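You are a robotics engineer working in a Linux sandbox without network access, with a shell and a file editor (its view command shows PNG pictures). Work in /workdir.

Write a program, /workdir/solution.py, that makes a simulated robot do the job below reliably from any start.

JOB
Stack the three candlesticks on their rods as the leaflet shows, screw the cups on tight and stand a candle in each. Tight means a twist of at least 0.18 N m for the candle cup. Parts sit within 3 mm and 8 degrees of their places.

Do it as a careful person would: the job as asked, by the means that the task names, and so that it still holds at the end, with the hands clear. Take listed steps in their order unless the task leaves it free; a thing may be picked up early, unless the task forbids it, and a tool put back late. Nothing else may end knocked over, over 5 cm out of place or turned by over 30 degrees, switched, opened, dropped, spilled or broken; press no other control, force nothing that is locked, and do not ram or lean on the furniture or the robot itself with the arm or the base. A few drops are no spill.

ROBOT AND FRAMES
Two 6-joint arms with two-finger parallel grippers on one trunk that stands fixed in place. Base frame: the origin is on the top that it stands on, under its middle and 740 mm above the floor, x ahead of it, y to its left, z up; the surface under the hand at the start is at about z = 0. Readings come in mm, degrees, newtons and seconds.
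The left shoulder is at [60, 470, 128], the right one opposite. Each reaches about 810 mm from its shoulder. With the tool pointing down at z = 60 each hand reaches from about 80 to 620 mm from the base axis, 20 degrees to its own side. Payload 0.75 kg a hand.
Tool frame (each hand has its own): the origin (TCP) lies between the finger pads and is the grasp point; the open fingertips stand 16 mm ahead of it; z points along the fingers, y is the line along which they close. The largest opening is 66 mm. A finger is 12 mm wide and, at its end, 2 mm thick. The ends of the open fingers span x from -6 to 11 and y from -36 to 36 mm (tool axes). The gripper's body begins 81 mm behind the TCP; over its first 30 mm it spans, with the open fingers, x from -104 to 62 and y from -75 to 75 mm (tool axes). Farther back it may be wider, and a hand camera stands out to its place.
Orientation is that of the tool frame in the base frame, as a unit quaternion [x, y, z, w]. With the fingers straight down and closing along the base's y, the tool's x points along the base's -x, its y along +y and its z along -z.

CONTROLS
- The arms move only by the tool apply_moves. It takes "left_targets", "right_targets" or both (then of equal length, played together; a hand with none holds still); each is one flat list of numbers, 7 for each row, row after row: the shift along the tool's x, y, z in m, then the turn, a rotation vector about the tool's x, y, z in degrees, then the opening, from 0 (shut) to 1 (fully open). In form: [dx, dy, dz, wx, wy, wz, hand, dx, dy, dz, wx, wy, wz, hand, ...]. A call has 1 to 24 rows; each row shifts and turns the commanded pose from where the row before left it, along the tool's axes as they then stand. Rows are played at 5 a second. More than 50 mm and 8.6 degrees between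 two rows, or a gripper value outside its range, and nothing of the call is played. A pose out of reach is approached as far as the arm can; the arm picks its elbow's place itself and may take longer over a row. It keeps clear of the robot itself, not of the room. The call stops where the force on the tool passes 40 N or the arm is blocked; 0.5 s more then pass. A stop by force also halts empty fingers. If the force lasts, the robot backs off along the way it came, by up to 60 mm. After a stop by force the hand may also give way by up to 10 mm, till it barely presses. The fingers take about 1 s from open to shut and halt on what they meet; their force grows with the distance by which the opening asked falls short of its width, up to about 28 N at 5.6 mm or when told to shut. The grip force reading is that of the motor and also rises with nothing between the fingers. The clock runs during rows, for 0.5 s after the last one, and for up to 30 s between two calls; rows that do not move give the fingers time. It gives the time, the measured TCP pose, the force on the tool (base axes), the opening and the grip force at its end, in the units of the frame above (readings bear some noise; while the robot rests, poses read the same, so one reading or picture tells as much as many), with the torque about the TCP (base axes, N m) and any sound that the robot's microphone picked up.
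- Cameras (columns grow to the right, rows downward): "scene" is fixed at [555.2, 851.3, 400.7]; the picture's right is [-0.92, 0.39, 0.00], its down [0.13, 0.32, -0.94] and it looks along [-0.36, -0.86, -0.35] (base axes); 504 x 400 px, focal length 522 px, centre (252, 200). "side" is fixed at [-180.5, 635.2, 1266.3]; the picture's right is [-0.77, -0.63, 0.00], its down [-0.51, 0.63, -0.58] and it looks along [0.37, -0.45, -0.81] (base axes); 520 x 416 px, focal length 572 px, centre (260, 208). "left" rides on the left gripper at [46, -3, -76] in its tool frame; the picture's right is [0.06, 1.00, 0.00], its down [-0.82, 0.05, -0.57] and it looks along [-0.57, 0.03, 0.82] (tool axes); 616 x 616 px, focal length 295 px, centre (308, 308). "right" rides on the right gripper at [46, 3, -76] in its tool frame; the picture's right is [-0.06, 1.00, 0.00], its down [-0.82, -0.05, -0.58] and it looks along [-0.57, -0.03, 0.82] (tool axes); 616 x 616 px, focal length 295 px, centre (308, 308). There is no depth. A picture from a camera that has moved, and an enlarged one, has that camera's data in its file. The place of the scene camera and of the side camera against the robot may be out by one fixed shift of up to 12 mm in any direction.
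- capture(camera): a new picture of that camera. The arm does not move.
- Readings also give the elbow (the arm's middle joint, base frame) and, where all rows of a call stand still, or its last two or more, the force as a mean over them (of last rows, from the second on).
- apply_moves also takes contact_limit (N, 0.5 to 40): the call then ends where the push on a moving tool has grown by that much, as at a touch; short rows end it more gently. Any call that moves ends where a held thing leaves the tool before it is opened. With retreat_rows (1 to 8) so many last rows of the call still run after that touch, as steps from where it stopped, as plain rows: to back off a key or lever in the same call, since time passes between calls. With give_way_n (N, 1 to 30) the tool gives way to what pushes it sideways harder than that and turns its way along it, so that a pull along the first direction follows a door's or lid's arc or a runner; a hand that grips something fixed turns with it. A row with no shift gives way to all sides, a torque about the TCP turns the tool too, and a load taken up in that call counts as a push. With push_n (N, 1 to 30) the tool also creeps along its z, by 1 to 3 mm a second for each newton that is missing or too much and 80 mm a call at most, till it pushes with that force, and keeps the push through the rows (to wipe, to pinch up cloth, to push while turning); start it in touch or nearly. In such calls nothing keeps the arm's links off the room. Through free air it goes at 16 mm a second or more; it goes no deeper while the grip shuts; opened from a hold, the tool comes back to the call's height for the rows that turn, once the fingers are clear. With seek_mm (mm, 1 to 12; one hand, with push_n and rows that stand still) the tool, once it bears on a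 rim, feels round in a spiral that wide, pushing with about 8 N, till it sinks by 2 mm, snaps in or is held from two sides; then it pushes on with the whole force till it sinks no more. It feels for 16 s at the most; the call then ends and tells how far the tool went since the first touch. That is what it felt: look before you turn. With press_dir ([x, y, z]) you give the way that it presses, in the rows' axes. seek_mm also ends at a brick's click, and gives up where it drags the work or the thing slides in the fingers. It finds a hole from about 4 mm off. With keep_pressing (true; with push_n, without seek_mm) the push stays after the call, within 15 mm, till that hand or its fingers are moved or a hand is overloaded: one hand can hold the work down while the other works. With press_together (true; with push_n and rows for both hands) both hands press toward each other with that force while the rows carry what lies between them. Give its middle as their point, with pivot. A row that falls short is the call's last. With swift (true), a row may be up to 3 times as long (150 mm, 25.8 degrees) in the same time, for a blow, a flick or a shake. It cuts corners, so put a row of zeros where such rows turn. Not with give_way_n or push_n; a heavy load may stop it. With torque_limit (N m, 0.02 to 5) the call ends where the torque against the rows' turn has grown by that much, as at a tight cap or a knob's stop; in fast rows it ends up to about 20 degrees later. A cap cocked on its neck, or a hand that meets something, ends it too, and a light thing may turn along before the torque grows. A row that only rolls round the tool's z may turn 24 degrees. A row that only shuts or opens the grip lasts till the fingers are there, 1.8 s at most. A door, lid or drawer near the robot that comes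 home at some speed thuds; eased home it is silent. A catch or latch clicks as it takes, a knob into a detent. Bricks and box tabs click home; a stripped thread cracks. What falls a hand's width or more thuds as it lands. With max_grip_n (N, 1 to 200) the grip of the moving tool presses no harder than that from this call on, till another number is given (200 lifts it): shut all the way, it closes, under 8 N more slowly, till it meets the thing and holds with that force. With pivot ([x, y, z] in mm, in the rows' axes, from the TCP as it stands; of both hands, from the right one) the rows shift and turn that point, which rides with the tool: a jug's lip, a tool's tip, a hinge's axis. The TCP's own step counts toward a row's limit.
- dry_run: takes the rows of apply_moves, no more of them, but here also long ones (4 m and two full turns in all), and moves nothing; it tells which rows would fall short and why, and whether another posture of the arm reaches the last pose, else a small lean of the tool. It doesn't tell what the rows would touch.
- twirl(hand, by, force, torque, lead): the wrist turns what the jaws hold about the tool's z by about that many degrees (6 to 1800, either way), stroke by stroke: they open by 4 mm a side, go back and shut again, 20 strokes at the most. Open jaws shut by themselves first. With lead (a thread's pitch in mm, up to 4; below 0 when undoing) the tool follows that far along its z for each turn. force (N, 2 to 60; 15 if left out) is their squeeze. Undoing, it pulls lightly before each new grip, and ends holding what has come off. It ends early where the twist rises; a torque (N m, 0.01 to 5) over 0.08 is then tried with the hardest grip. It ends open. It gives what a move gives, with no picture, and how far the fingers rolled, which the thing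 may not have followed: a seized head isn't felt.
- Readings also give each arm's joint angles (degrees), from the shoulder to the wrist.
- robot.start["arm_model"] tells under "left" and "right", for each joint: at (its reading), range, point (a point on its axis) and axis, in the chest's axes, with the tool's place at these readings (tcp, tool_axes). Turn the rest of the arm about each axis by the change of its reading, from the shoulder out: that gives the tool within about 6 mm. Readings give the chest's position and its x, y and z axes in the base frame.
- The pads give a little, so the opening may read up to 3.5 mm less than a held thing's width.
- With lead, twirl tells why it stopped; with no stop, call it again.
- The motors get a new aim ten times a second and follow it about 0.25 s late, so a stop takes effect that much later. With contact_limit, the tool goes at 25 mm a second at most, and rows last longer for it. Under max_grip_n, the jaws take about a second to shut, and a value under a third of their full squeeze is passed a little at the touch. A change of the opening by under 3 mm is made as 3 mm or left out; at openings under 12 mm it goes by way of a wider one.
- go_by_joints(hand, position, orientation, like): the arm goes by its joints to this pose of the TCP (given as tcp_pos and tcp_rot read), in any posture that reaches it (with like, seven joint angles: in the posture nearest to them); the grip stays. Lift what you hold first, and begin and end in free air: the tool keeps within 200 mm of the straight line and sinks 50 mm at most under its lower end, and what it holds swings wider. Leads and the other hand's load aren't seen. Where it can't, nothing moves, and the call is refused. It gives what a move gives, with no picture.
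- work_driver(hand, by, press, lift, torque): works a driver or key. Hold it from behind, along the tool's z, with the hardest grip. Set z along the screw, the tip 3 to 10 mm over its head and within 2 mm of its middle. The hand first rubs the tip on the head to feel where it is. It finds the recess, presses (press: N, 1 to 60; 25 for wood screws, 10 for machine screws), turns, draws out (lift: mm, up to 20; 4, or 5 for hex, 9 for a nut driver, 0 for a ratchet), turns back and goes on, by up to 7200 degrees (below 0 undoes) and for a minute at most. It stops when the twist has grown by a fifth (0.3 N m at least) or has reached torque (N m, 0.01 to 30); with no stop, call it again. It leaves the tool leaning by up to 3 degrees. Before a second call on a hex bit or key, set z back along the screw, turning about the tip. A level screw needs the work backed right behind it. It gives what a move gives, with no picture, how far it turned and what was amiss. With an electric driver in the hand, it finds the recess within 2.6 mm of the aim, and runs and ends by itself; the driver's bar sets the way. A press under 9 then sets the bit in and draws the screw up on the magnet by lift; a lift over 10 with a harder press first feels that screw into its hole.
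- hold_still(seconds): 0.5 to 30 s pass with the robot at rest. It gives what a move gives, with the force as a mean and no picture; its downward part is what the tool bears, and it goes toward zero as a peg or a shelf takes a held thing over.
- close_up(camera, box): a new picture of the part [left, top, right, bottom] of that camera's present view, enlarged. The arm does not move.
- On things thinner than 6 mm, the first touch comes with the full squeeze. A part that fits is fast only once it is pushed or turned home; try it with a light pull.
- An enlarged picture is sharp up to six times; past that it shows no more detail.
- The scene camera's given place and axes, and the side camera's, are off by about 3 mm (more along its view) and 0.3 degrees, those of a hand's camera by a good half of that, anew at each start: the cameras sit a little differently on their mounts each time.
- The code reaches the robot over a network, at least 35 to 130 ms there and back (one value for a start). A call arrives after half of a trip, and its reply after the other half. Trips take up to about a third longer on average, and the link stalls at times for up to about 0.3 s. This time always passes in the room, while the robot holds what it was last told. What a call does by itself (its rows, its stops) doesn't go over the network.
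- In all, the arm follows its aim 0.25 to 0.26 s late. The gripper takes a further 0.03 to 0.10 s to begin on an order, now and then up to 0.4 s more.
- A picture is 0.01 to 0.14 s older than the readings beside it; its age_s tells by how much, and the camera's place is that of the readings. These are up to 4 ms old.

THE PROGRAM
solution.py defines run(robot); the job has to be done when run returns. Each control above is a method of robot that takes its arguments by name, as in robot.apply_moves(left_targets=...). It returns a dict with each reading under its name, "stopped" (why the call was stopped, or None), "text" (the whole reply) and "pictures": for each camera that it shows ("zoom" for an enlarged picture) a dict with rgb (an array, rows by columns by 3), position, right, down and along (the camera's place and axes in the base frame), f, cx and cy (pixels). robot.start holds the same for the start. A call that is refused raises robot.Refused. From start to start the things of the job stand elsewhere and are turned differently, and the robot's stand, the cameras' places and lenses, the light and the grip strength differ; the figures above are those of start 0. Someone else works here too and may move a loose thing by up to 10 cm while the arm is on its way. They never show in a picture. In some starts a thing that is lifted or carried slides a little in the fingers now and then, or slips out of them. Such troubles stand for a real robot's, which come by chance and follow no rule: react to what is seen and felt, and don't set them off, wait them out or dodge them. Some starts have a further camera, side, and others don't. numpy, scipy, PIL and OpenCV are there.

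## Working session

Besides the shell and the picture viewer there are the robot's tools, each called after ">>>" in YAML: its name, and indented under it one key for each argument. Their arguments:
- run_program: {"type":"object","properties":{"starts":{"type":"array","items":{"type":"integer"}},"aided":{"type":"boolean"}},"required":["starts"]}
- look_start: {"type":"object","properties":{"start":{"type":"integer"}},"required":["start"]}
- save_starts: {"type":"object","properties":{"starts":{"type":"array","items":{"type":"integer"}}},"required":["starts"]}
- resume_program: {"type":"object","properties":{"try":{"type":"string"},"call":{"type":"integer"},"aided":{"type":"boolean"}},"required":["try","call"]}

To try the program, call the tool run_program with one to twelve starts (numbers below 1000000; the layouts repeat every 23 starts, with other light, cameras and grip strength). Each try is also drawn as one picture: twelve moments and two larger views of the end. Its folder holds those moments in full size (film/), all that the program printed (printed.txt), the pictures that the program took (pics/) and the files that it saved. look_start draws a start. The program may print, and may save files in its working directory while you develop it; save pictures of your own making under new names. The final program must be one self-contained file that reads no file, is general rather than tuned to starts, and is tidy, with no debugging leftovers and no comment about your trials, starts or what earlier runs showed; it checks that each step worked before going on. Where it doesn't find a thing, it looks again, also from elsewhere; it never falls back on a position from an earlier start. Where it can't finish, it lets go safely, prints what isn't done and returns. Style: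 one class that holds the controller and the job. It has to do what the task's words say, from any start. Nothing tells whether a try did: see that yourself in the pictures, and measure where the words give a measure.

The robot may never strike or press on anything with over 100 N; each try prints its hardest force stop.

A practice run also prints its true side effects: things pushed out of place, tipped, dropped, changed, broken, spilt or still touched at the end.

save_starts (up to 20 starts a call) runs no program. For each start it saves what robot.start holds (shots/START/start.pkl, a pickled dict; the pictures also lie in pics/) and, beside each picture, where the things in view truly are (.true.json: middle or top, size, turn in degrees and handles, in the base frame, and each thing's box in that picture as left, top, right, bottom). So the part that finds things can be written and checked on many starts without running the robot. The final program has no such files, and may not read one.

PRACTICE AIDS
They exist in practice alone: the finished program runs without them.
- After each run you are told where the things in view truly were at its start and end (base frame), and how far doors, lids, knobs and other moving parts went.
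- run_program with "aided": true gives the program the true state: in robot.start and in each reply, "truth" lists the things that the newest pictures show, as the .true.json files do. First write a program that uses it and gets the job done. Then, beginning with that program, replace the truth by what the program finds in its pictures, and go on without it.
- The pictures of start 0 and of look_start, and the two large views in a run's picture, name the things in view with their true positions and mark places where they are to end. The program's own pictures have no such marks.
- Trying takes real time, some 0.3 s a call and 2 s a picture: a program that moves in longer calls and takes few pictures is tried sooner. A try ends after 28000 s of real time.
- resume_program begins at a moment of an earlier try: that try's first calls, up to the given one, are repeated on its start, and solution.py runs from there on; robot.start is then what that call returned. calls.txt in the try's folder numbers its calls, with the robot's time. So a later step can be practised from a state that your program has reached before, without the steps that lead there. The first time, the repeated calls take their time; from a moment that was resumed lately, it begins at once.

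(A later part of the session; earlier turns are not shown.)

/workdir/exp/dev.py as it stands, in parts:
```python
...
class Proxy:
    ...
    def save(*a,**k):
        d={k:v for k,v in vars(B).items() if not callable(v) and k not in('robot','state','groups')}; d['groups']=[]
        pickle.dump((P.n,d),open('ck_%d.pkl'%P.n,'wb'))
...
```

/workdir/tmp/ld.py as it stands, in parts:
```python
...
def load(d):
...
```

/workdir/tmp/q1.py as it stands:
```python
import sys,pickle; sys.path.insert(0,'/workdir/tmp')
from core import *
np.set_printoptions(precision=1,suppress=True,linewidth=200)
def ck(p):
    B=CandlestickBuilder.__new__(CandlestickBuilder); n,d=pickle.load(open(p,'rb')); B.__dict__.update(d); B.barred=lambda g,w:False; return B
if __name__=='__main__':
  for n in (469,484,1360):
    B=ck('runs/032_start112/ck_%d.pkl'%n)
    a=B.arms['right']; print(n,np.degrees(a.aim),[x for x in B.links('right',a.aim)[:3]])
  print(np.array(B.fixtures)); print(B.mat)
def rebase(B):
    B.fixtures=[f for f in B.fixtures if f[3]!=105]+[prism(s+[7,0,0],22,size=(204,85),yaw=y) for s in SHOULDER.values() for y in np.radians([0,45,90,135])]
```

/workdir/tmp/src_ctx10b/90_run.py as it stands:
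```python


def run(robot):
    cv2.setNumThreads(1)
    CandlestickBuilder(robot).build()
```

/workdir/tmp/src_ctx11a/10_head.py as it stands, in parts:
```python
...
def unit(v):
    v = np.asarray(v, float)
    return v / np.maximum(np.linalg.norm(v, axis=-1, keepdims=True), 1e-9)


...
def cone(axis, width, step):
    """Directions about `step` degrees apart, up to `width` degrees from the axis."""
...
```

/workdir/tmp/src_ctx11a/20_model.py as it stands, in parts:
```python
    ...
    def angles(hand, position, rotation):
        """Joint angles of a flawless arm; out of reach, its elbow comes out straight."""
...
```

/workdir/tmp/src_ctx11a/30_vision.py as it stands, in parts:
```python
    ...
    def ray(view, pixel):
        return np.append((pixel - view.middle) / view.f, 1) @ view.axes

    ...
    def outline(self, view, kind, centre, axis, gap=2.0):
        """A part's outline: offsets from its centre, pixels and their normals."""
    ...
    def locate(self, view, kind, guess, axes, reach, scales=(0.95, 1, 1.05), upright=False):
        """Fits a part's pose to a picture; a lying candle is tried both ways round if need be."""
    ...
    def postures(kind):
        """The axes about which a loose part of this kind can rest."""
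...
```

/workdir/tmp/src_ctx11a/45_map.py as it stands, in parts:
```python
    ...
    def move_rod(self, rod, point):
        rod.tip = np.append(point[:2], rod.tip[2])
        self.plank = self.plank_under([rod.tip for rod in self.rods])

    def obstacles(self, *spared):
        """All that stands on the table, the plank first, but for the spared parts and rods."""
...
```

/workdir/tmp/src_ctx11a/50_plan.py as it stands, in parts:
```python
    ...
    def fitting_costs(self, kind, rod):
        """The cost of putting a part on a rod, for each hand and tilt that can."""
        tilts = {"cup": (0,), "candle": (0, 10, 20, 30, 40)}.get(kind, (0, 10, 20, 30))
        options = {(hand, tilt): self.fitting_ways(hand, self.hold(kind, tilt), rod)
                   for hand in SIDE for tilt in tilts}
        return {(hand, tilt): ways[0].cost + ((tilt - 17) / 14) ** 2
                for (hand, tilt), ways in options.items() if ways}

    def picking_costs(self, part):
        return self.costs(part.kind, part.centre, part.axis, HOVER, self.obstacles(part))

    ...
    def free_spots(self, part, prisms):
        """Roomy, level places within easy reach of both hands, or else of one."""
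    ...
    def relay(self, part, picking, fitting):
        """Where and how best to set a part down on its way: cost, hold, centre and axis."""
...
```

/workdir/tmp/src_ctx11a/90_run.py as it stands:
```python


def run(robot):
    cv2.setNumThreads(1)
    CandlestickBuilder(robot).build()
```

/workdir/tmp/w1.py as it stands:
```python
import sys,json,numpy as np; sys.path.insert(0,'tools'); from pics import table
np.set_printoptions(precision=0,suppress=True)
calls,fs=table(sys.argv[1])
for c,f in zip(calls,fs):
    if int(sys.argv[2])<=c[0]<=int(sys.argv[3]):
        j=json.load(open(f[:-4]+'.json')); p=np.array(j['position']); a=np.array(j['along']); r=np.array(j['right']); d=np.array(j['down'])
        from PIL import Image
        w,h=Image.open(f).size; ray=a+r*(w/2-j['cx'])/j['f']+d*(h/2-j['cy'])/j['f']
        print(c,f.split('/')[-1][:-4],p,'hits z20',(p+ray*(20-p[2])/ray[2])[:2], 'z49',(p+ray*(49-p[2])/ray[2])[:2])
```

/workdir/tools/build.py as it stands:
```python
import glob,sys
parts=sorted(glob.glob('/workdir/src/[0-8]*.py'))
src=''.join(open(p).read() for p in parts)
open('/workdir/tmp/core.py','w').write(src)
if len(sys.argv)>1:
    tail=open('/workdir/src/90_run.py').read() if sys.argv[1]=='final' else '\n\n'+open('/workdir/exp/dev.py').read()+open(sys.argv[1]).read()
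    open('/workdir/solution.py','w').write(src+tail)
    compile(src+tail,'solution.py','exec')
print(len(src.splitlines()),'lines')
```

View /workdir/tmp/m.png

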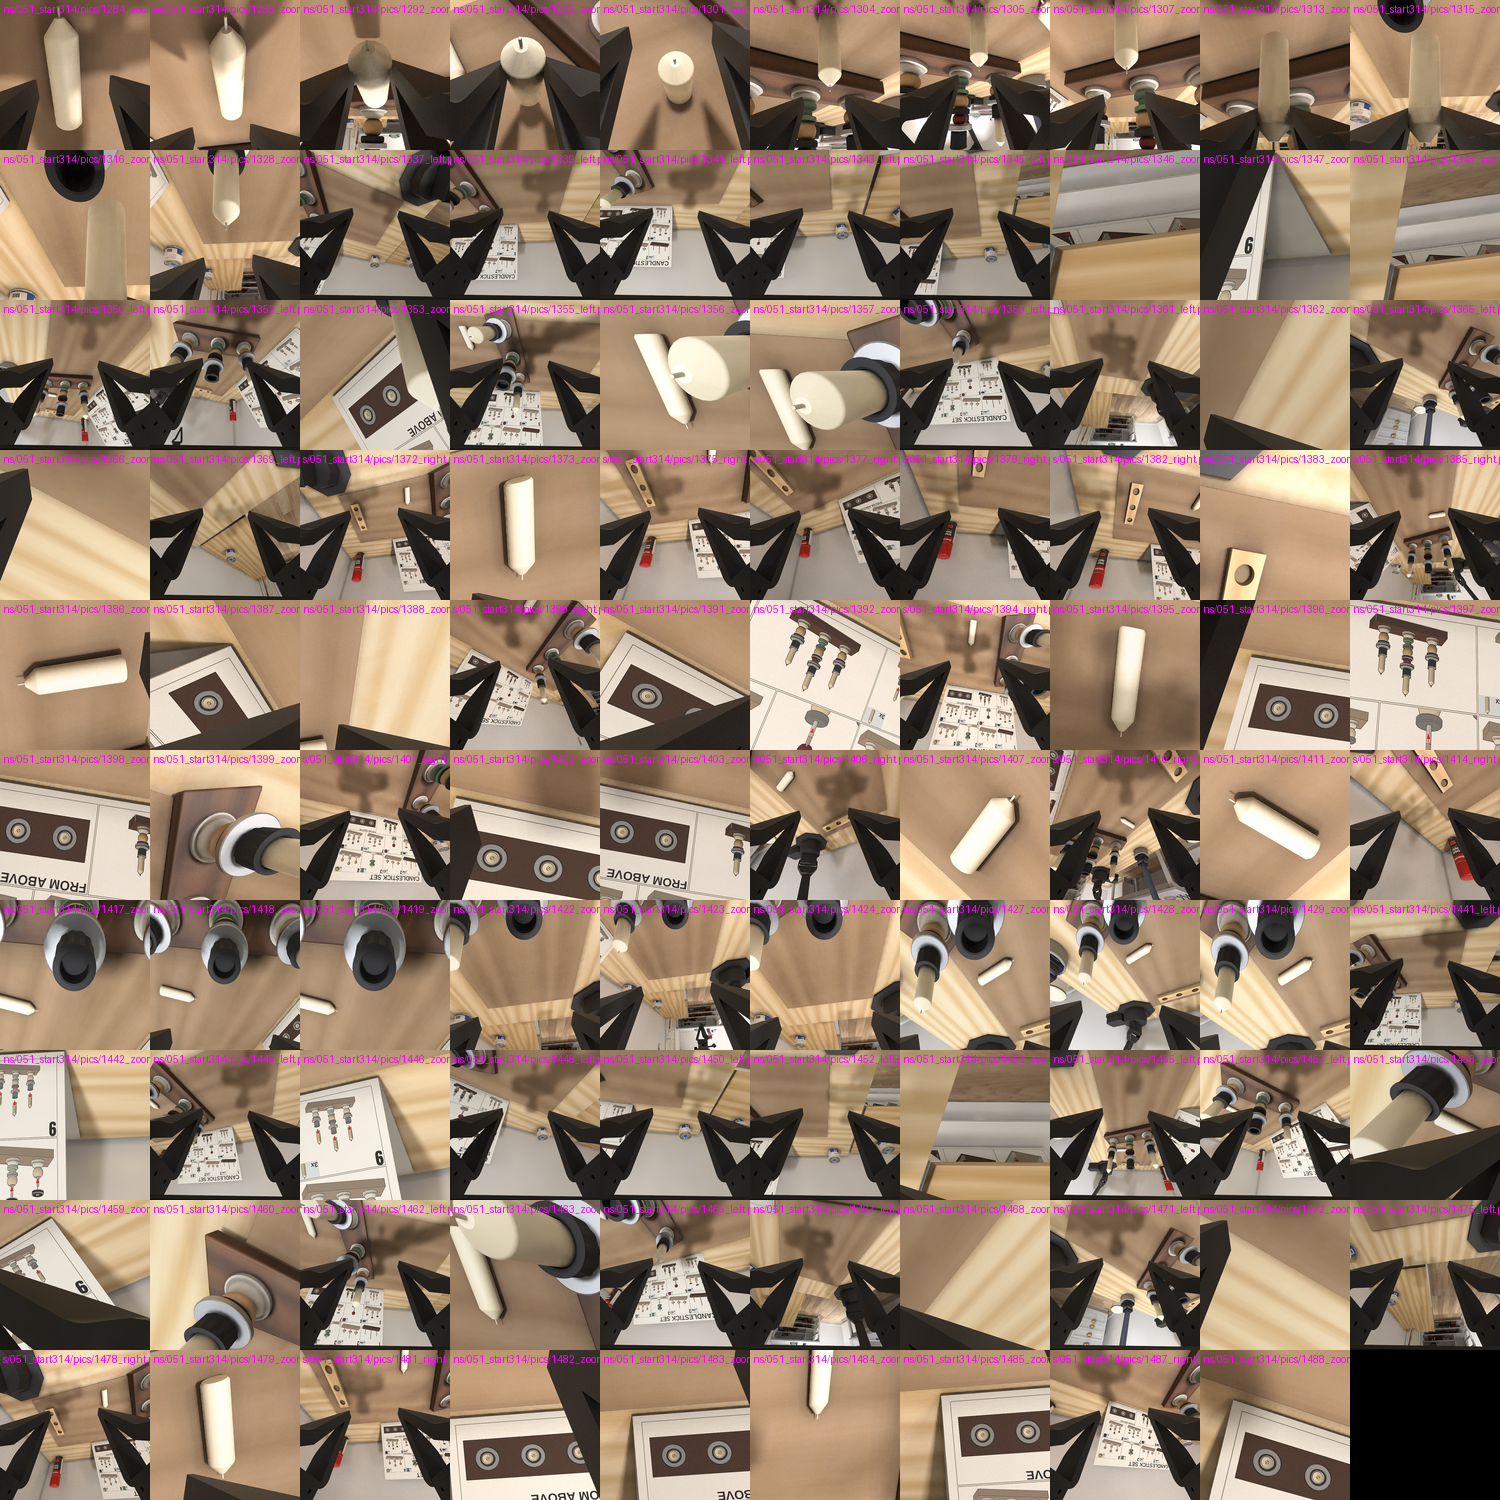

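```bash
cd /workdir; export OMP_NUM_THREADS=1; python3 tools/build.py >/dev/null; cat > tmp/w2.py <<'E'
from q1 import *
import time
B=ck('runs/049_start291/ck_1257.pkl')
print([ (r.tip,[p.kind for p in r.stack][-1]) for r in B.rods],[(p.kind,p.centre) for p in B.parts])
tips=[(203,9),(299,37),(395,64)]
if B.rods[0].tip[0]>300: tips=tips[::-1]
for r,t in zip(B.rods,tips): B.move_rod(r,np.array(t,float))
for i in (0,2):
    if B.rods[i].stack[-1].kind!='candle': B.rods[i].stack.append(Record(kind='candle',height=178,loose=False))
if B.rods[1].stack[-1].kind=='candle': B.rods[1].stack.pop()
fit=B.fitting_costs('candle',B.rods[1]); print({k:round(v) for k,v in fit.items()})
for ax in ([1,0,0],[-1,0,0],[0,1,0],[0,-1,0]):
    B.parts=[Record(kind='candle',centre=np.array([243,-136,20.]),axis=unit(ax),misses=0)]
    pk=B.picking_costs(B.parts[0]); print(ax,{k:round(v) for k,v in pk.items()})
    t=time.time(); print('   ',B.relay(B.parts[0],pk,fit),time.time()-t)
print(B.free_spots(B.parts[0],B.obstacles(B.parts[0])))
E
python3 tmp/w2.py; python3 - <<'E'
import json,glob
for n in (1207,1373,1395): 
    j=json.load(open(glob.glob(f'/workdir/runs/051_start314/pics/{n}_*.json')[0])); print(n,j)
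E
```

```text
[(array([405.9,  66.3, 130. ]), 'candle'), (array([309.8,  34.9, 185. ]), 'candle'), (array([215.4,   5.7, 130. ]), 'candle')] []
{('left', 10): 1, ('left', 20): 0, ('left', 30): 1, ('left', 40): 3, ('right', 30): 1, ('right', 40): 3}
[1, 0, 0] {('right', 50): 1, ('right', 60): 1, ('right', 75): 1, ('right', 90): 1, ('right', 115): 3, ('right', -40): 3, ('right', -50): 2, ('right', -75): 2, ('right', -90): 2, ('right', -115): 3}
    (np.float64(4.533926862702728), ('right', 50), array([ 340., -100.,   49.]), array([0., 0., 1.])) 0.8380720615386963
[-1, 0, 0] {('right', 75): 3, ('right', 90): 2, ('right', 115): 2, ('right', 135): 3, ('right', -75): 3, ('right', -90): 1, ('right', -115): 1, ('right', -135): 85}
    (np.float64(23.34646385538088), ('right', 90), array([ 240., -150.,   20.]), array([1., 0., 0.])) 3.9896786212921143
[0, 1, 0] {('right', 90): 19, ('right', 115): 1, ('right', 135): 5, ('right', -75): 8, ('right', -90): 3, ('right', -115): 2, ('right', -135): 71}
    (np.float64(24.8158213045612), ('right', 115), array([ 240., -150.,   20.]), array([1., 0., 0.])) 3.9222371578216553
[0, -1, 0] {('right', 50): 4, ('right', 60): 2, ('right', 75): 2, ('right', 90): 2, ('right', 115): 4, ('right', -40): 5, ('right', -50): 3, ('right', -75): 1, ('right', -90): 2, ('right', -115): 83}
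    (np.float64(5.731009762448833), ('right', -50), array([ 240., -150.,   49.]), array([0., 0., 1.])) 0.6892008781433105
[array([ 230., -110.,    9.]), array([260., -80.,   9.]), array([300., -90.,   9.]), array([330., -60.,   9.]), array([ 270., -120.,    9.]), array([370., -70.,   9.]), array([230., 160.,   9.]), array([ 340., -100.,    9.]), array([270., 170.,   9.]), array([ 240., -150.,    9.]), array([240., 200.,   9.]), array([420., -70.,   9.])]
1207 {'position': [259.8, -190.4, 169.3], 'right': [0.0108, -0.9618, -0.2735], 'down': [-0.9879, -0.0526, 0.1461], 'along': [-0.1548, 0.2686, -0.9508], 'f': 878.9, 'cx': 309.5, 'cy': 357.1, 'age_s': 0.024}
1373 {'position': [122.0, -271.1, 379.3], 'right': [0.1944, 0.981, -0.003], 'down': [0.8022, -0.1572, 0.5758], 'along': [0.5644, -0.1144, -0.8175], 'f': 1639.1, 'cx': -444.0, 'cy': 982.3, 'age_s': 0.023}
1395 {'position': [210.4, -133.1, 320.1], 'right': [-0.2425, 0.9701, -0.0101], 'down': [0.7946, 0.2046, 0.5717], 'along': [0.5567, 0.1306, -0.8204], 'f': 1204.9, 'cx': 363.1, 'cy': 1032.1, 'age_s': 0.032}
```

```bash
cd /workdir; export OMP_NUM_THREADS=1; cat > tmp/w3.py <<'E'
from q1 import *
import json,glob
from PIL import Image
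B=ck('runs/049_start291/ck_1257.pkl')
def view(run,n,hand='right'):
    f=glob.glob(f'/workdir/runs/{run}/pics/{n}_*.json')[0]; j=json.load(open(f))
    return Record(hand=hand,rgb=np.array(Image.open(f[:-5]+'.png').convert('RGB')),f=j['f'],middle=np.r_[j['cx'],j['cy']],eye=np.array(j['position']),axes=np.array([j['right'],j['down'],j['along']]))
def draw(v,s,txt,size=300):
    px=B.outline(v,s.kind,s.centre,s.axis,2)[1]; k=size/v.rgb.shape[0]; im=cv2.resize(v.rgb,(size,size),interpolation=cv2.INTER_AREA)
    for p in px*k-.5: cv2.circle(im,tuple(int(x*16) for x in p),10,(0,80,255),-1,cv2.LINE_AA,4)
    cv2.putText(im,txt,(2,12),0,.45,(255,0,255),1,cv2.LINE_AA); return im
if __name__=='__main__':
  rows=[]
  for n in (1207,1233,1258,1284):
    v=view('051_start314',n); r=B.ray(v,np.array(v.rgb.shape[1::-1])/2); g=v.eye+r*(20-v.eye[2])/r[2]
    ax=unit(-v.axes[1]*[1,1,0])
    f1=B.locate(v,'candle',g,cone(ax,9,7),10); f2=B.locate(v,'candle',g,np.vstack([ax,B.postures('candle')]),22)
    f3=B.locate(v,'candle',g,cone(-ax,9,7),10)
    ims=[]
    for f in (f1,f2,f3):
        print(n,'sc %.2f ends %.2f col %.2f'%(f.score,f.ends,f.colour),f.centre,'dir %.2f z %.2f'%(f.axis@ax,f.axis[2])); ims.append(draw(v,f,'%d %.2f'%(n,f.score)))
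    rows.append(np.vstack(ims))
  Image.fromarray(np.hstack(rows)).save('tmp/m.png')
E
python3 tmp/w3.py
```

```text
1207 sc 0.56 ends 0.51 col 0.44 [ 241.1 -139.1   18.7] dir 1.00 z 0.03
1207 sc 0.56 ends 0.51 col 0.44 [ 241.2 -139.1   18.7] dir 1.00 z 0.01
1207 sc 0.48 ends 0.17 col 0.42 [ 233.  -140.1   19.6] dir -1.00 z 0.01
1233 sc 0.58 ends 0.57 col 0.53 [ 381.  -153.5   19.9] dir 1.00 z 0.03
1233 sc 0.58 ends 0.57 col 0.53 [ 381.  -153.5   19.9] dir 1.00 z 0.03
1233 sc 0.46 ends 0.13 col 0.54 [ 374.3 -147.5   20.4] dir -1.00 z 0.00
1258 sc 0.56 ends 0.57 col 0.55 [ 376.  -155.    20.2] dir 1.00 z 0.04
1258 sc 0.56 ends 0.56 col 0.56 [ 376.  -154.9   20.1] dir 1.00 z 0.04
1258 sc 0.45 ends 0.13 col 0.55 [ 375.6 -147.2   20.9] dir -1.00 z 0.02
1284 sc 0.57 ends 0.57 col 0.57 [ 383.9 -155.4   19.9] dir 1.00 z 0.04
1284 sc 0.57 ends 0.57 col 0.57 [ 383.9 -155.4   19.9] dir 1.00 z 0.04
1284 sc 0.49 ends 0.18 col 0.57 [ 383.7 -145.9   20.1] dir -1.00 z -0.02
```

View /workdir/tmp/m.png

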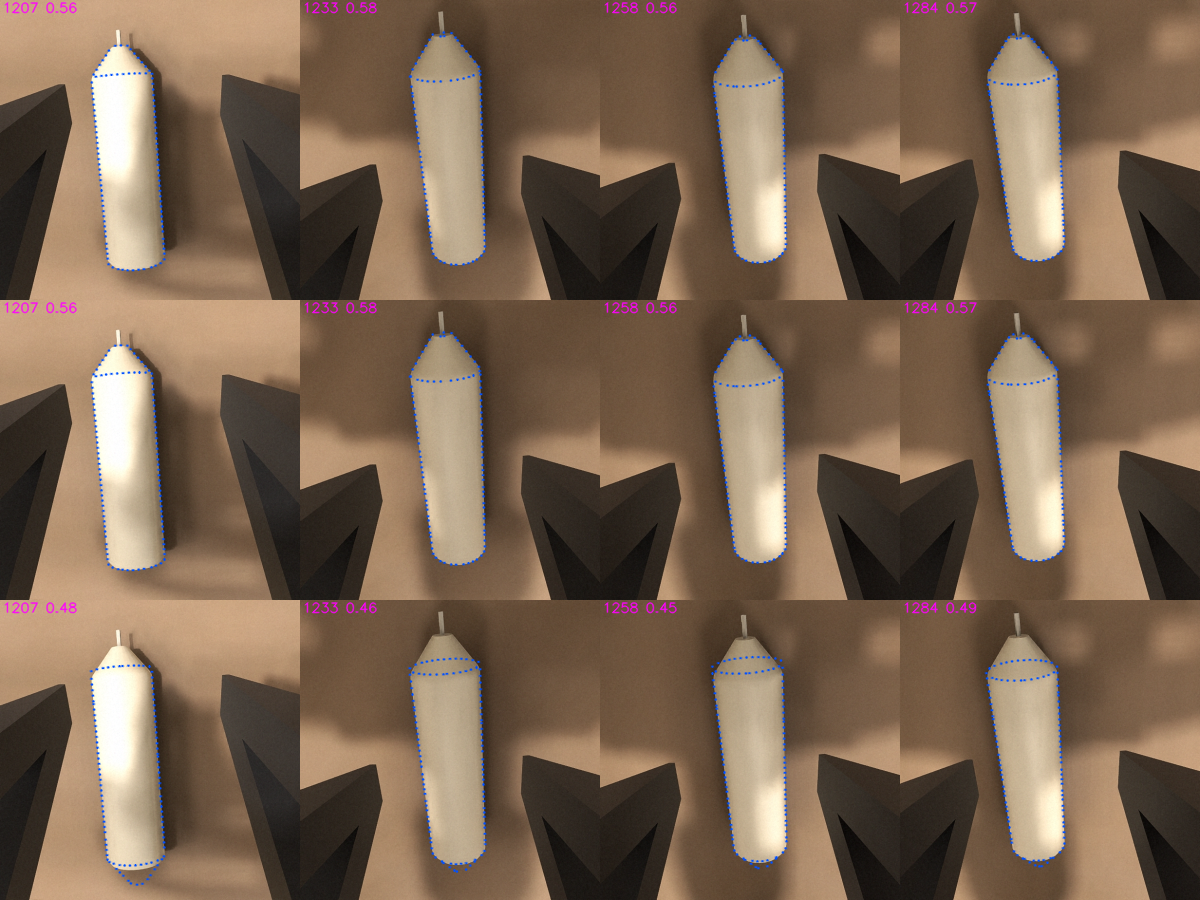

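```bash
cd /workdir; export OMP_NUM_THREADS=1; sed -n '1140,1150p;1169,1178p;1194,1203p;1258,1272p' runs/051_start314/calls.txt | tr '\n' ';'; echo; python3 tmp/w1.py 051_start314 1421 1862 | awk '{print $1,$3,$4,$5,$6,$7,$8,$9,$10,$11,$12}' | grep zoom | awk '{z=$0; gsub(/[\[\]]/," ",z); split(z,a," +"); if (a[5]+0<260) print}' | head -20; sed -n 1,75p src/45_map.py
```

```text
1140 1646.1 s apply_moves;1141 1648.1 s apply_moves;1142 1649.9 s apply_moves;1143 1650.0 s close_up;1144 1650.2 s dry_run;1145 1650.3 s dry_run;1146 1650.3 s dry_run;1147 1653.2 s dry_run;1148 1653.3 s dry_run;1149 1653.7 s dry_run;1150 1654.5 s dry_run;1169 1680.4 s close_up;1170 1686.6 s apply_moves;1171 1689.0 s apply_moves;1172 1689.0 s close_up;1173 1692.1 s dry_run;1174 1692.2 s dry_run;1175 1692.4 s dry_run;1176 1698.7 s apply_moves;1177 1701.1 s apply_moves;1178 1701.2 s close_up;1194 1721.6 s close_up;1195 1727.7 s apply_moves;1196 1730.1 s apply_moves;1197 1730.2 s close_up;1198 1733.4 s dry_run;1199 1733.5 s dry_run;1200 1733.7 s dry_run;1201 1740.0 s apply_moves;1202 1742.4 s apply_moves;1203 1742.4 s close_up;1258 1819.4 s apply_moves;1259 1820.8 s apply_moves;1260 1822.0 s apply_moves;1261 1823.8 s apply_moves;1262 1823.8 s close_up;1263 1827.6 s dry_run;1264 1827.7 s dry_run;1265 1828.0 s dry_run;1266 1831.9 s dry_run;1267 1832.0 s dry_run;1268 1832.2 s dry_run;1269 1837.1 s apply_moves;1270 1839.5 s apply_moves;1271 1839.6 s capture;1272 1843.4 s apply_moves;
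(1542, 1612_zoom [ 466. -179. 177.] hits z20 [ 537. -181.]
(1544, 1614_zoom [ 474. -204. 143.] hits z20 [ 541. -189.]

    # ---- The map of the table ------------------------------------------------------------

    def mosaic(self, views, height):
        """Brightness, warmth and redness in plan view, as most of the views see them."""
        stack = np.full((len(views), *PLAN_SHAPE, 3), np.inf, np.float32)
        for layer, view in zip(stack, views):
            tint, seen = self.flatten(self.register(view), self.tint(view), height)
            layer[seen] = tint[seen]
        stack.sort(0)
        count = np.isfinite(stack).sum(0)
        median = np.take_along_axis(stack, count[None] // 2, 0)[0]
        return np.moveaxis(np.where(count > 0, median, np.nan), -1, 0)

    @staticmethod
    def rectangle(likeness, size, top, span=90):
        """The prism of that size whose rim stands out best in a plan view, and by how much."""
        likeness = np.nan_to_num(np.clip(likeness, -1, 1)).astype(np.float32)
        inner = np.round(np.array(size) / PLAN_CELL).astype(int)
        boxes = np.array([inner - 10, inner, inner + 10])
        areas = np.diff(boxes.prod(1))

        def best_at(yaw):
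            warp = cv2.getRotationMatrix2D((PLAN_SHAPE[1] / 2, PLAN_SHAPE[0] / 2), yaw, 1)
            warp[:, 2] += 320 - np.array(PLAN_SHAPE[::-1]) / 2
            turned = cv2.warpAffine(likeness, warp, (640, 640))
            core, inside, whole = (cv2.boxFilter(turned, -1, box, normalize=False) for box in boxes)
            contrast = (inside - core) / areas[0] - (whole - inside) / areas[1]
            _, score, _, cell = cv2.minMaxLoc(contrast)
            cell = cv2.invertAffineTransform(warp) @ np.append(cell - (1 - inner % 2) / 2, 1)
            return score / 2, yaw, cell * PLAN_CELL + PLAN_CORNER

        rough = max(map(best_at, np.arange(-span, span, 3.0) - 90), key=itemgetter(0))[1]
        score, yaw, centre = max(map(best_at, rough + np.arange(-2, 2.1, 0.4)), key=itemgetter(0))
        return prism(centre, top, size=size, yaw=np.radians(yaw)), score

    def map_plank(self, views):
        """Finds the plank, and from it about where the rods are."""
        _, warm, red = self.mosaic(views, PLANK_TOP)
        likeness = np.minimum((red - 0.028) / 0.015, (warm + 0.15) / 0.03)
        plank, score = self.rectangle(likeness, PLANK_SIZE, PLANK_TOP)
        if score < 0.4:
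            return False
        along = turn(2, plank[6])[:, 0]
        if not self.rods:
            self.rods = [Record(stack=[]) for _ in ROD_TIPS]
        elif along @ (self.rods[2].tip - self.rods[0].tip) < 0:
            along = -along
        for i, rod in enumerate(self.rods):
            rod.tip = np.append(plank[:2], ROD_TIPS[i]) + along * (i - 1) * ROD_SPACING
        self.plank = plank
        return True

    def map_table(self, views):
        """Finds the mat, the rack, the leaflet and whatever else stands behind the mat."""
        bright, warm, red = self.mosaic(views, MAT_TOP / 2)
        brown = np.minimum((red + 0.022) / 0.012, (warm + 0.17) / 0.03)
        self.mat = self.rectangle(brown, MAT_SIZE, MAT_TOP, 30)[0]
        rightward, away = turn(2, self.mat[6])[:2, :2].T
        behind = (self.cells - self.mat[:2]) @ away - MAT_SIZE[1] / 2
        paper = np.where((behind > -30) & (behind < 130), (-0.2 - warm) / 0.04, 0)
        paper = cv2.morphologyEx(np.nan_to_num(paper), cv2.MORPH_CLOSE, np.ones((1, 17)))
        foot = self.rectangle(paper, (LEAFLET_WIDTH, 60), 0, 30)[0]
        leaflet = prism(foot[:2] + turn(2, foot[6])[:2, 1] * 120, LEAFLET_TOP, 0,
                        (LEAFLET_WIDTH, 300), foot[6], LEAFLET_SLOPE)
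        odd = (behind > 50) & ((warm < -0.22) | (bright < -0.3) | (red > 0.04))
        odd = cv2.morphologyEx(np.uint8(odd), cv2.MORPH_OPEN, np.ones((11, 11)))[::8, ::8] > 0
        others = [prism(cell, 220, 18) for cell in self.cells[::8, ::8][odd]
                  if distances(np.append(cell, 0), leaflet)[0] > 40]
        bright, warm, red = self.mosaic(views, RACK_TOP)
        pale = np.minimum.reduce([(-0.02 - red) / 0.012, (bright - 0.08) / 0.08,
                                  (warm + 0.1) / 0.03])
        rack = self.rectangle(pale, RACK_SIZE, RACK_TOP)[0]
        bases = [prism(shoulder, top, radius) for shoulder in SHOULDER.values()
                 for top, radius in ((85, 68), (165, 55))]
```

```bash
cd /workdir; export OMP_NUM_THREADS=1; cat > tmp/w4.py <<'E'
from w3 import *
rows=[]
for n,sg in ((1236,1),(1262,1),(1242,-1),(1286,-1),(1201,-1),(1227,-1)):
    v=view('051_start314',n); r=B.ray(v,np.array(v.rgb.shape[1::-1])/2); g=v.eye+r*(20-v.eye[2])/r[2]
    k=v.f/295; print(n,'box',(308-v.middle/k),616/k,'along',v.axes[2],'down',v.axes[1])
    ax=unit(sg*v.axes[1]*[1,1,0])
    ims=[]
    for f in (B.locate(v,'candle',g,cone(ax,9,7),10),B.locate(v,'candle',g,np.vstack([ax,B.postures('candle')]),22)):
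        print('   sc %.2f ends %.2f col %.2f'%(f.score,f.ends,f.colour),f.centre,g,'dir %.2f z %.2f'%(f.axis@ax,f.axis[2])); ims.append(draw(v,f,'%d %.2f'%(n,f.score),250))
    rows.append(np.vstack(ims))
Image.fromarray(np.hstack(rows)).save('tmp/m.png')
E
python3 tmp/w4.py
```

```text
1236 box [189.1  98.3] 224.7341083353945 along [ 0.1 -0.  -1. ] down [ 0.7 -0.7  0.1]
   sc 0.36 ends 0.03 col 0.32 [ 372.7 -147.6   21.1] [ 367.8 -137.4   20. ] dir 0.99 z 0.01
   sc 0.37 ends 0.31 col 0.39 [ 380.7 -154.8   20.8] [ 367.8 -137.4   20. ] dir 0.99 z 0.01
1262 box [189.1 104.2] 225.73913043478262 along [ 0.  -0.1 -1. ] down [-0.1 -1.   0.1]
   sc 0.38 ends 0.04 col 0.29 [ 374.1 -146.2   20.5] [ 379.5 -135.9   20. ] dir 0.99 z -0.00
   sc 0.52 ends 0.39 col 0.36 [ 374.4 -155.2   20. ] [ 379.5 -135.9   20. ] dir 0.99 z 0.01
1242 box [208.1 130.2] 212.73706391945677 along [-0.4  0.4 -0.8] down [-0.6  0.6  0.6]
   sc 0.55 ends 0.55 col 0.52 [ 381.2 -153.7   20. ] [ 386.6 -165.2   20. ] dir 1.00 z 0.03
   sc 0.56 ends 0.57 col 0.53 [ 381.2 -153.7   20.3] [ 386.6 -165.2   20. ] dir 1.00 z 0.04
1286 box [165.2   0.4] 289.63978323238763 along [ 0.1  1.  -0.2] down [-0.   0.2  1. ]
   sc 0.54 ends 0.63 col 0.36 [ 385.8 -155.2   20.4] [ 389.1 -163.3   20. ] dir 1.00 z 0.01
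   sc 0.54 ends 0.63 col 0.36 [ 385.8 -155.2   20.4] [ 389.1 -163.3   20. ] dir 1.00 z 0.01
1201 box [164.2 165.2] 283.67155791445515 along [-0.1  0.3 -1. ] down [-1.  -0.   0.1]
   sc 0.23 ends 0.17 col 0.35 [ 249.5 -137.3   18.5] [ 239.7 -142.9   20. ] dir 0.99 z 0.10
   sc -0.08 ends 0.08 col 0.21 [ 215.  -130.2   17.4] [ 239.7 -142.9   20. ] dir -0.97 z -0.01
1227 box [166.2 158.2] 277.6470588235294 along [-0.4  0.5 -0.8] down [-0.6  0.6  0.6]
   sc 0.24 ends 0.19 col 0.47 [ 371.9 -145.6    7.4] [ 371.1 -138.6   20. ] dir 1.00 z 0.01
   sc 0.12 ends 0.18 col 0.49 [ 374.4 -147.6   18.1] [ 371.1 -138.6   20. ] dir 1.00 z -0.00
```

View /workdir/tmp/m.png

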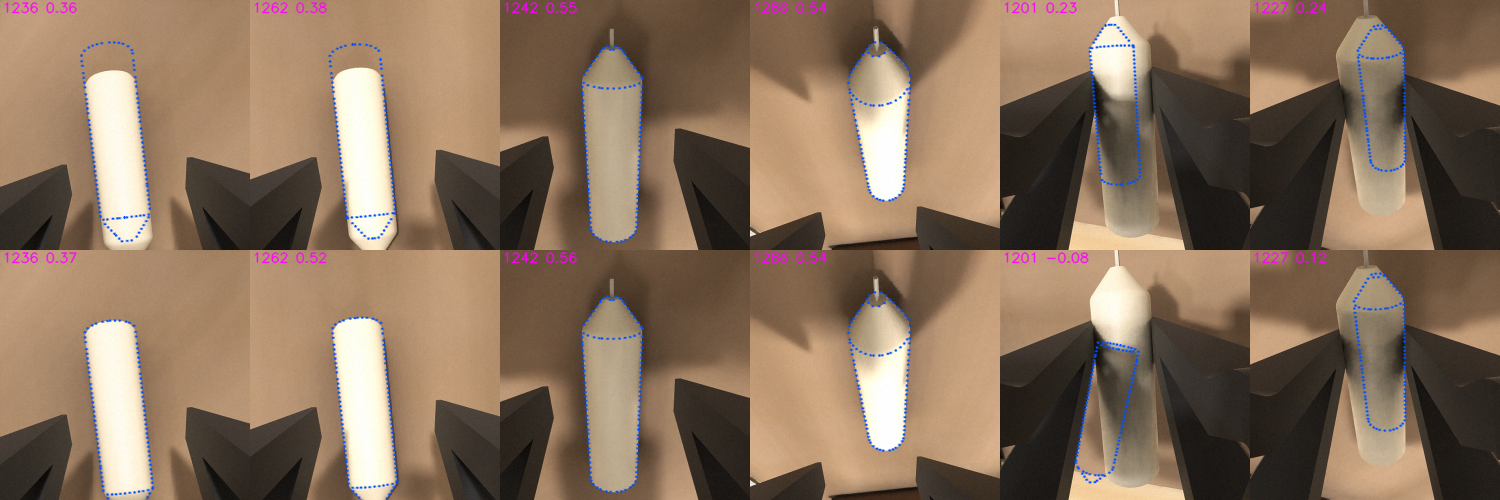

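```bash
cd /workdir; export OMP_NUM_THREADS=1; cat src/40_survey.py; cat > tmp/w5.py <<'E'
from w3 import *
arm=B.arms['right']
def toolof(v):
    R=v.axes.T@np.array([[-0.06,1,0],[-0.82,-0.05,-0.58],[-0.57,-0.03,0.82]]); u,_,w=np.linalg.svd(R); R=u@w
    return v.eye-R@np.array([46,3,-76]),R
for n in (1191,1201,1207,1227,1233,1236,1242,1244,1252,1258,1262,1268,1270,1284,1286):
    v=view('051_start314',n); p,R=toolof(v); r=B.ray(v,np.array(v.rgb.shape[1::-1])/2)
    print(n,p,'z',R[:,2],'q',np.degrees(B.angles('right',p,R)),'boxside',616*295/v.f, 'ray@20',(v.eye+r*(20-v.eye[2])/r[2])[:2])
E
python3 tmp/w5.py
```

```text
    # ---- Calibration ---------------------------------------------------------------------

    def calibrate_camera(self, hand, views):
        """Finds the open fingers in the pictures, and from them where the camera sits."""
        arm, view = self.arms[hand], views[0]
        stack = np.sort([np.log(v.rgb[..., 0] + 8.0) for v in views], 0)
        backlit = np.exp(stack[len(views) // 2:].mean(0)).astype(np.float32)
        rays, levels = [], []
        for side in (-1, 1):
            corner = view.tcp + view.tool @ (FINGER_CORNER + [0, side * FULL_GAP / 2, 0])
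            left, top = self.project(view, corner).astype(int) - 30
            patch = cv2.resize(backlit[top:top + 60, left:left + 60], None, fx=4, fy=4,
                               interpolation=cv2.INTER_CUBIC)
            levels.append(np.percentile(patch, [8, 60]).mean())
            rows, columns = np.nonzero(patch < levels[-1])
            ahead = -rows - 0.8 * side * columns
            tip = ahead > ahead.max() - 2
            pixel = (np.array([columns[tip].mean(), rows[tip].mean()]) + 0.5) / 4 + [left, top]
            rays.append(self.ray(view, pixel) @ view.tool)
        lengths = np.linalg.lstsq(np.array([-rays[0], rays[1]]).T, [0, FULL_GAP, 0], rcond=None)[0]
        shift = FINGER_CORNER - arm.eye - lengths @ rays / 2
        if np.linalg.norm(shift) < 9:
            arm.eye_shift = shift
        dark = np.uint8(backlit < np.mean(levels))
        dark[:200] = 0
        dark = cv2.morphologyEx(dark, cv2.MORPH_CLOSE, np.ones((61, 61)))
        arm.fingers = cv2.dilate(dark, np.ones((7, 7))) > 0
        middle = (abs(self.cells[..., 0] - 345) < 135) & (abs(self.cells[..., 1] + 40) < 340)
        flats = [self.flatten(v, self.tint(v), MAT_TOP) for v in views]
        arm.mat_colour += np.median(np.vstack([tint[seen & middle] for tint, seen in flats]), 0)

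    @staticmethod
    def resting_height(kind, axis):
        """The height of a part's centre over its lowest point."""
        r, z = SECTION[kind].T
        return (r * np.hypot(axis[0], axis[1]) - z * axis[2]).max()

    def expected_height(self, thing):
        """The height at which the centre of an upright thing should be."""
        if thing.kind == "rod":
            return min(ROD_TIPS, key=lambda tip: abs(tip - thing.centre[2]))
        return HALF[thing.kind] + (self.floor(thing.centre) if self.rods else MAT_TOP)

    def update(self, sighting):
        """Brings a sighting up to date with the calibration."""
        view = self.register(sighting.view)
        sighting.centre = view.eye + sighting.seen @ view.axes
        sighting.axis = sighting.seen_axis @ view.axes

    @staticmethod
    def weight(sighting):
        return sighting.score ** 2 * 400 / np.linalg.norm(sighting.seen)

    def group(self, sightings, radius):
        """Gathers sightings of the same part, the best supported part first."""
        def same(a, b):
            offset = a.centre - b.centre
            return a.kind == b.kind and np.linalg.norm(offset * [1, 1, 0.5]) < radius

        weights = np.array([self.weight(s) for s in sightings])
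        linked = np.array([[same(a, b) for b in sightings] for a in sightings])
        left, groups = np.ones(len(sightings), bool), []
        while left.any():
            support = (linked & left) @ weights * left
            members = linked[support.argmax()] & left
            left &= ~members
            seen = [sightings[i] for i in np.nonzero(members)[0]]
            agreed = [sum(self.weight(b) for b in seen if abs(a.axis @ b.axis) > 0.99)
                      for a in seen]
            best = seen[int(np.argmax(agreed + weights[members]))]
            axes = [s.axis * np.sign(s.axis @ best.axis) * self.weight(s)
                    for s in seen if abs(s.axis @ best.axis) > 0.99]
            groups.append(Record(
                kind=best.kind, sightings=seen, support=support.max(), axis=unit(sum(axes)),
                centre=np.average([s.centre for s in seen], 0, weights[members])))
        return groups

    def adjust(self, groups, rounds=6):
        """Fits both arms' errors so that all sightings of each part agree."""
        sightings = [s for g in groups for s in g.sightings]
        owner = np.array([i for i, g in enumerate(groups) for _ in g.sightings])
        seen = np.array([s.seen for s in sightings])
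        distance = np.linalg.norm(seen, axis=1)
        across = np.array([frame(v).T for v in seen])
        sure = np.array([min(s.score / 0.35, 1) ** 2 for s in sightings])
        size = np.array([RADIUS[s.kind] for s in sightings])
        lateral = 0.25 + distance / 700
        radial = lateral * (1 + distance / size / 4)
        scale = sure[:, None] / np.c_[lateral, lateral, radial]
        flat = np.array([g.axis[2] > 0.99 for g in groups])
        rest = np.array([self.expected_height(g) for g in groups])
        prior = np.radians([[1.0, 2, 2.5, 2.5, 2.5, 2.5], [0.6] * 6, [0.6] * 6, [0.6] * 6])
        prior[3, 3:] = 5.0
        prior = np.tile(prior.ravel(), 2)
        picks = {hand: np.array([s.view.hand == hand for s in sightings]) for hand in SIDE}
        q = np.array([s.view.q for s in sightings])

        def residuals(x):
            centres, local = x[48:].reshape(-1, 3), np.zeros_like(seen)
            for errors, (hand, pick) in zip((x[:48] * prior).reshape(2, 4, 6), picks.items()):
                arm = self.arms[hand]
                position, rotation = self.pose(hand, q[pick], errors)
                offset = np.einsum("nij,ni->nj", rotation, centres[owner[pick]] - position)
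                local[pick] = (offset - arm.eye - arm.eye_shift) @ arm.gaze.T
            misfit = np.einsum("nij,nj->ni", across, local - seen) * scale
            return np.r_[misfit.ravel(), (centres[:, 2] - rest)[flat] / 0.5, x[:48]]

        x = np.r_[np.ravel([arm.errors for arm in self.arms.values()]) / prior,
                  np.ravel([g.centre for g in groups])]
        for tolerance in np.geomspace(12, 1.5, rounds):
            now = residuals(x)
            slopes = np.array([residuals(x + step) - now for step in np.eye(len(x)) * 1e-3]).T * 1e3
            trust = 1 / (1 + (now / tolerance) ** 2)
            trust[-48:] = 1
            weighted = slopes.T * trust
            x -= np.linalg.solve(weighted @ slopes + np.eye(len(x)) * 1e-5, weighted @ now)
        for arm, errors in zip(self.arms.values(), (x[:48] * prior).reshape(2, 4, 6)):
            arm.errors = errors
        for group, centre in zip(groups, x[48:].reshape(-1, 3)):
            group.centre = centre
        for sighting in sightings:
            self.update(sighting)

    def calibrate_arms(self, sightings):
        """Calibrates both arms on the sightings, and gives the parts that these show."""
        for radius in (40, 20, 10):
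            groups = [g for g in self.group(sightings, radius) if len(g.sightings) > 1]
            self.adjust(groups)
            for sighting in sightings:
                self.update(sighting)
        return self.group(sightings, 12)
1191 [ 113.2 -147.9   72.1] z [-0.4  0.  -0.9] q [ 66.6   7.5 115.9  25.2  68.6  54.5] boxside 210.738722022498 ray@20 [ 118.2 -148. ]
1201 [ 251.8 -156.3   64.3] z [ 0.5  0.3 -0.9] q [ 68.9  -1.3 131.7 -40.2  30.7 -79.4] boxside 283.6715579144552 ray@20 [ 239.7 -142.9]
1207 [ 251.9 -165.9   84.2] z [ 0.4  0.3 -0.9] q [ 67.7  -5.4 131.3 -33.9  34.  -87.5] boxside 206.7584480600751 ray@20 [ 244.3 -147.8]
1227 [ 389.5 -162.    58.9] z [ 0.   0.1 -1. ] q [ 42.4  22.1  92.6   1.6  62.3 -95.5] boxside 277.6470588235294 ray@20 [ 371.1 -138.6]
1233 [ 385.8 -164.3   79.3] z [ 0.  0. -1.] q [ 42.7  19.9  91.9   1.1  65.3 -95.4] boxside 220.7214866998664 ray@20 [ 383.9 -155.6]
1236 [ 393.6 -165.1   78. ] z [-0.3  0.4 -0.9] q [29.4 25.7 88.6 32.1 74.  62.8] boxside 224.7341083353945 ray@20 [ 367.8 -137.4]
1242 [ 393.6 -165.1   75. ] z [-0. -0. -1.] q [ 42.5  23.7  86.7  -0.3  70.9 -98.7] boxside 212.7370639194568 ray@20 [ 386.6 -165.2]
1244 [ 392.9 -158.1   79.1] z [-0. -0. -1.] q [ 43.1  24.2  85.   -0.   72.  -94.9] boxside 215.74260952154816 ray@20 [ 384.5 -156.9]
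1252 [ 376.7 -165.6   57.8] z [ 0.1  0.  -1. ] q [ 44.2  19.8  96.5  -0.9  60.1 -47.1] boxside 281.64910105393676 ray@20 [ 380.6 -134.4]
1258 [ 373.2 -167.7   77.6] z [ 0.1  0.  -1. ] q [ 44.2  17.4  96.1  -0.6  62.5 -47.2] boxside 224.7341083353945 ray@20 [ 377.3 -158.8]
1262 [ 378.3 -171.    79.6] z [ 0.1  0.5 -0.9] q [ 32.5  10.4 112.3  36.7  42.9  98.2] boxside 225.7391304347826 ray@20 [ 379.5 -135.9]
1268 [ 377.3 -174.8   73.1] z [-0.  0. -1.] q [ 42.3  20.4  92.3   1.6  68.4 -53.1] boxside 219.73397823458282 ray@20 [ 371.4 -172. ]
1270 [ 381.3 -165.8   76.8] z [-0.  0. -1.] q [ 42.7  21.7  89.5   1.8  69.8 -50. ] boxside 219.73397823458282 ray@20 [ 375.3 -159.3]
1284 [ 374.7 -168.1   75.9] z [ 0.  0. -1.] q [ 43.4  18.4  94.9   1.1  64.  -48.5] boxside 225.7391304347826 ray@20 [ 376.7 -158.5]
1286 [ 388.  -172.5   79.8] z [ 0.1  0.7 -0.8] q [  27.9   11.1  116.    55.4   41.6 -101.3] boxside 289.63978323238763 ray@20 [ 389.1 -163.3]
```

>>> save_starts:
  starts: [314]

```text
shots/314: start.pkl, pics/000_scene.true.json, pics/000_right.true.json, pics/000_left.true.json, pics/000_side.true.json
```

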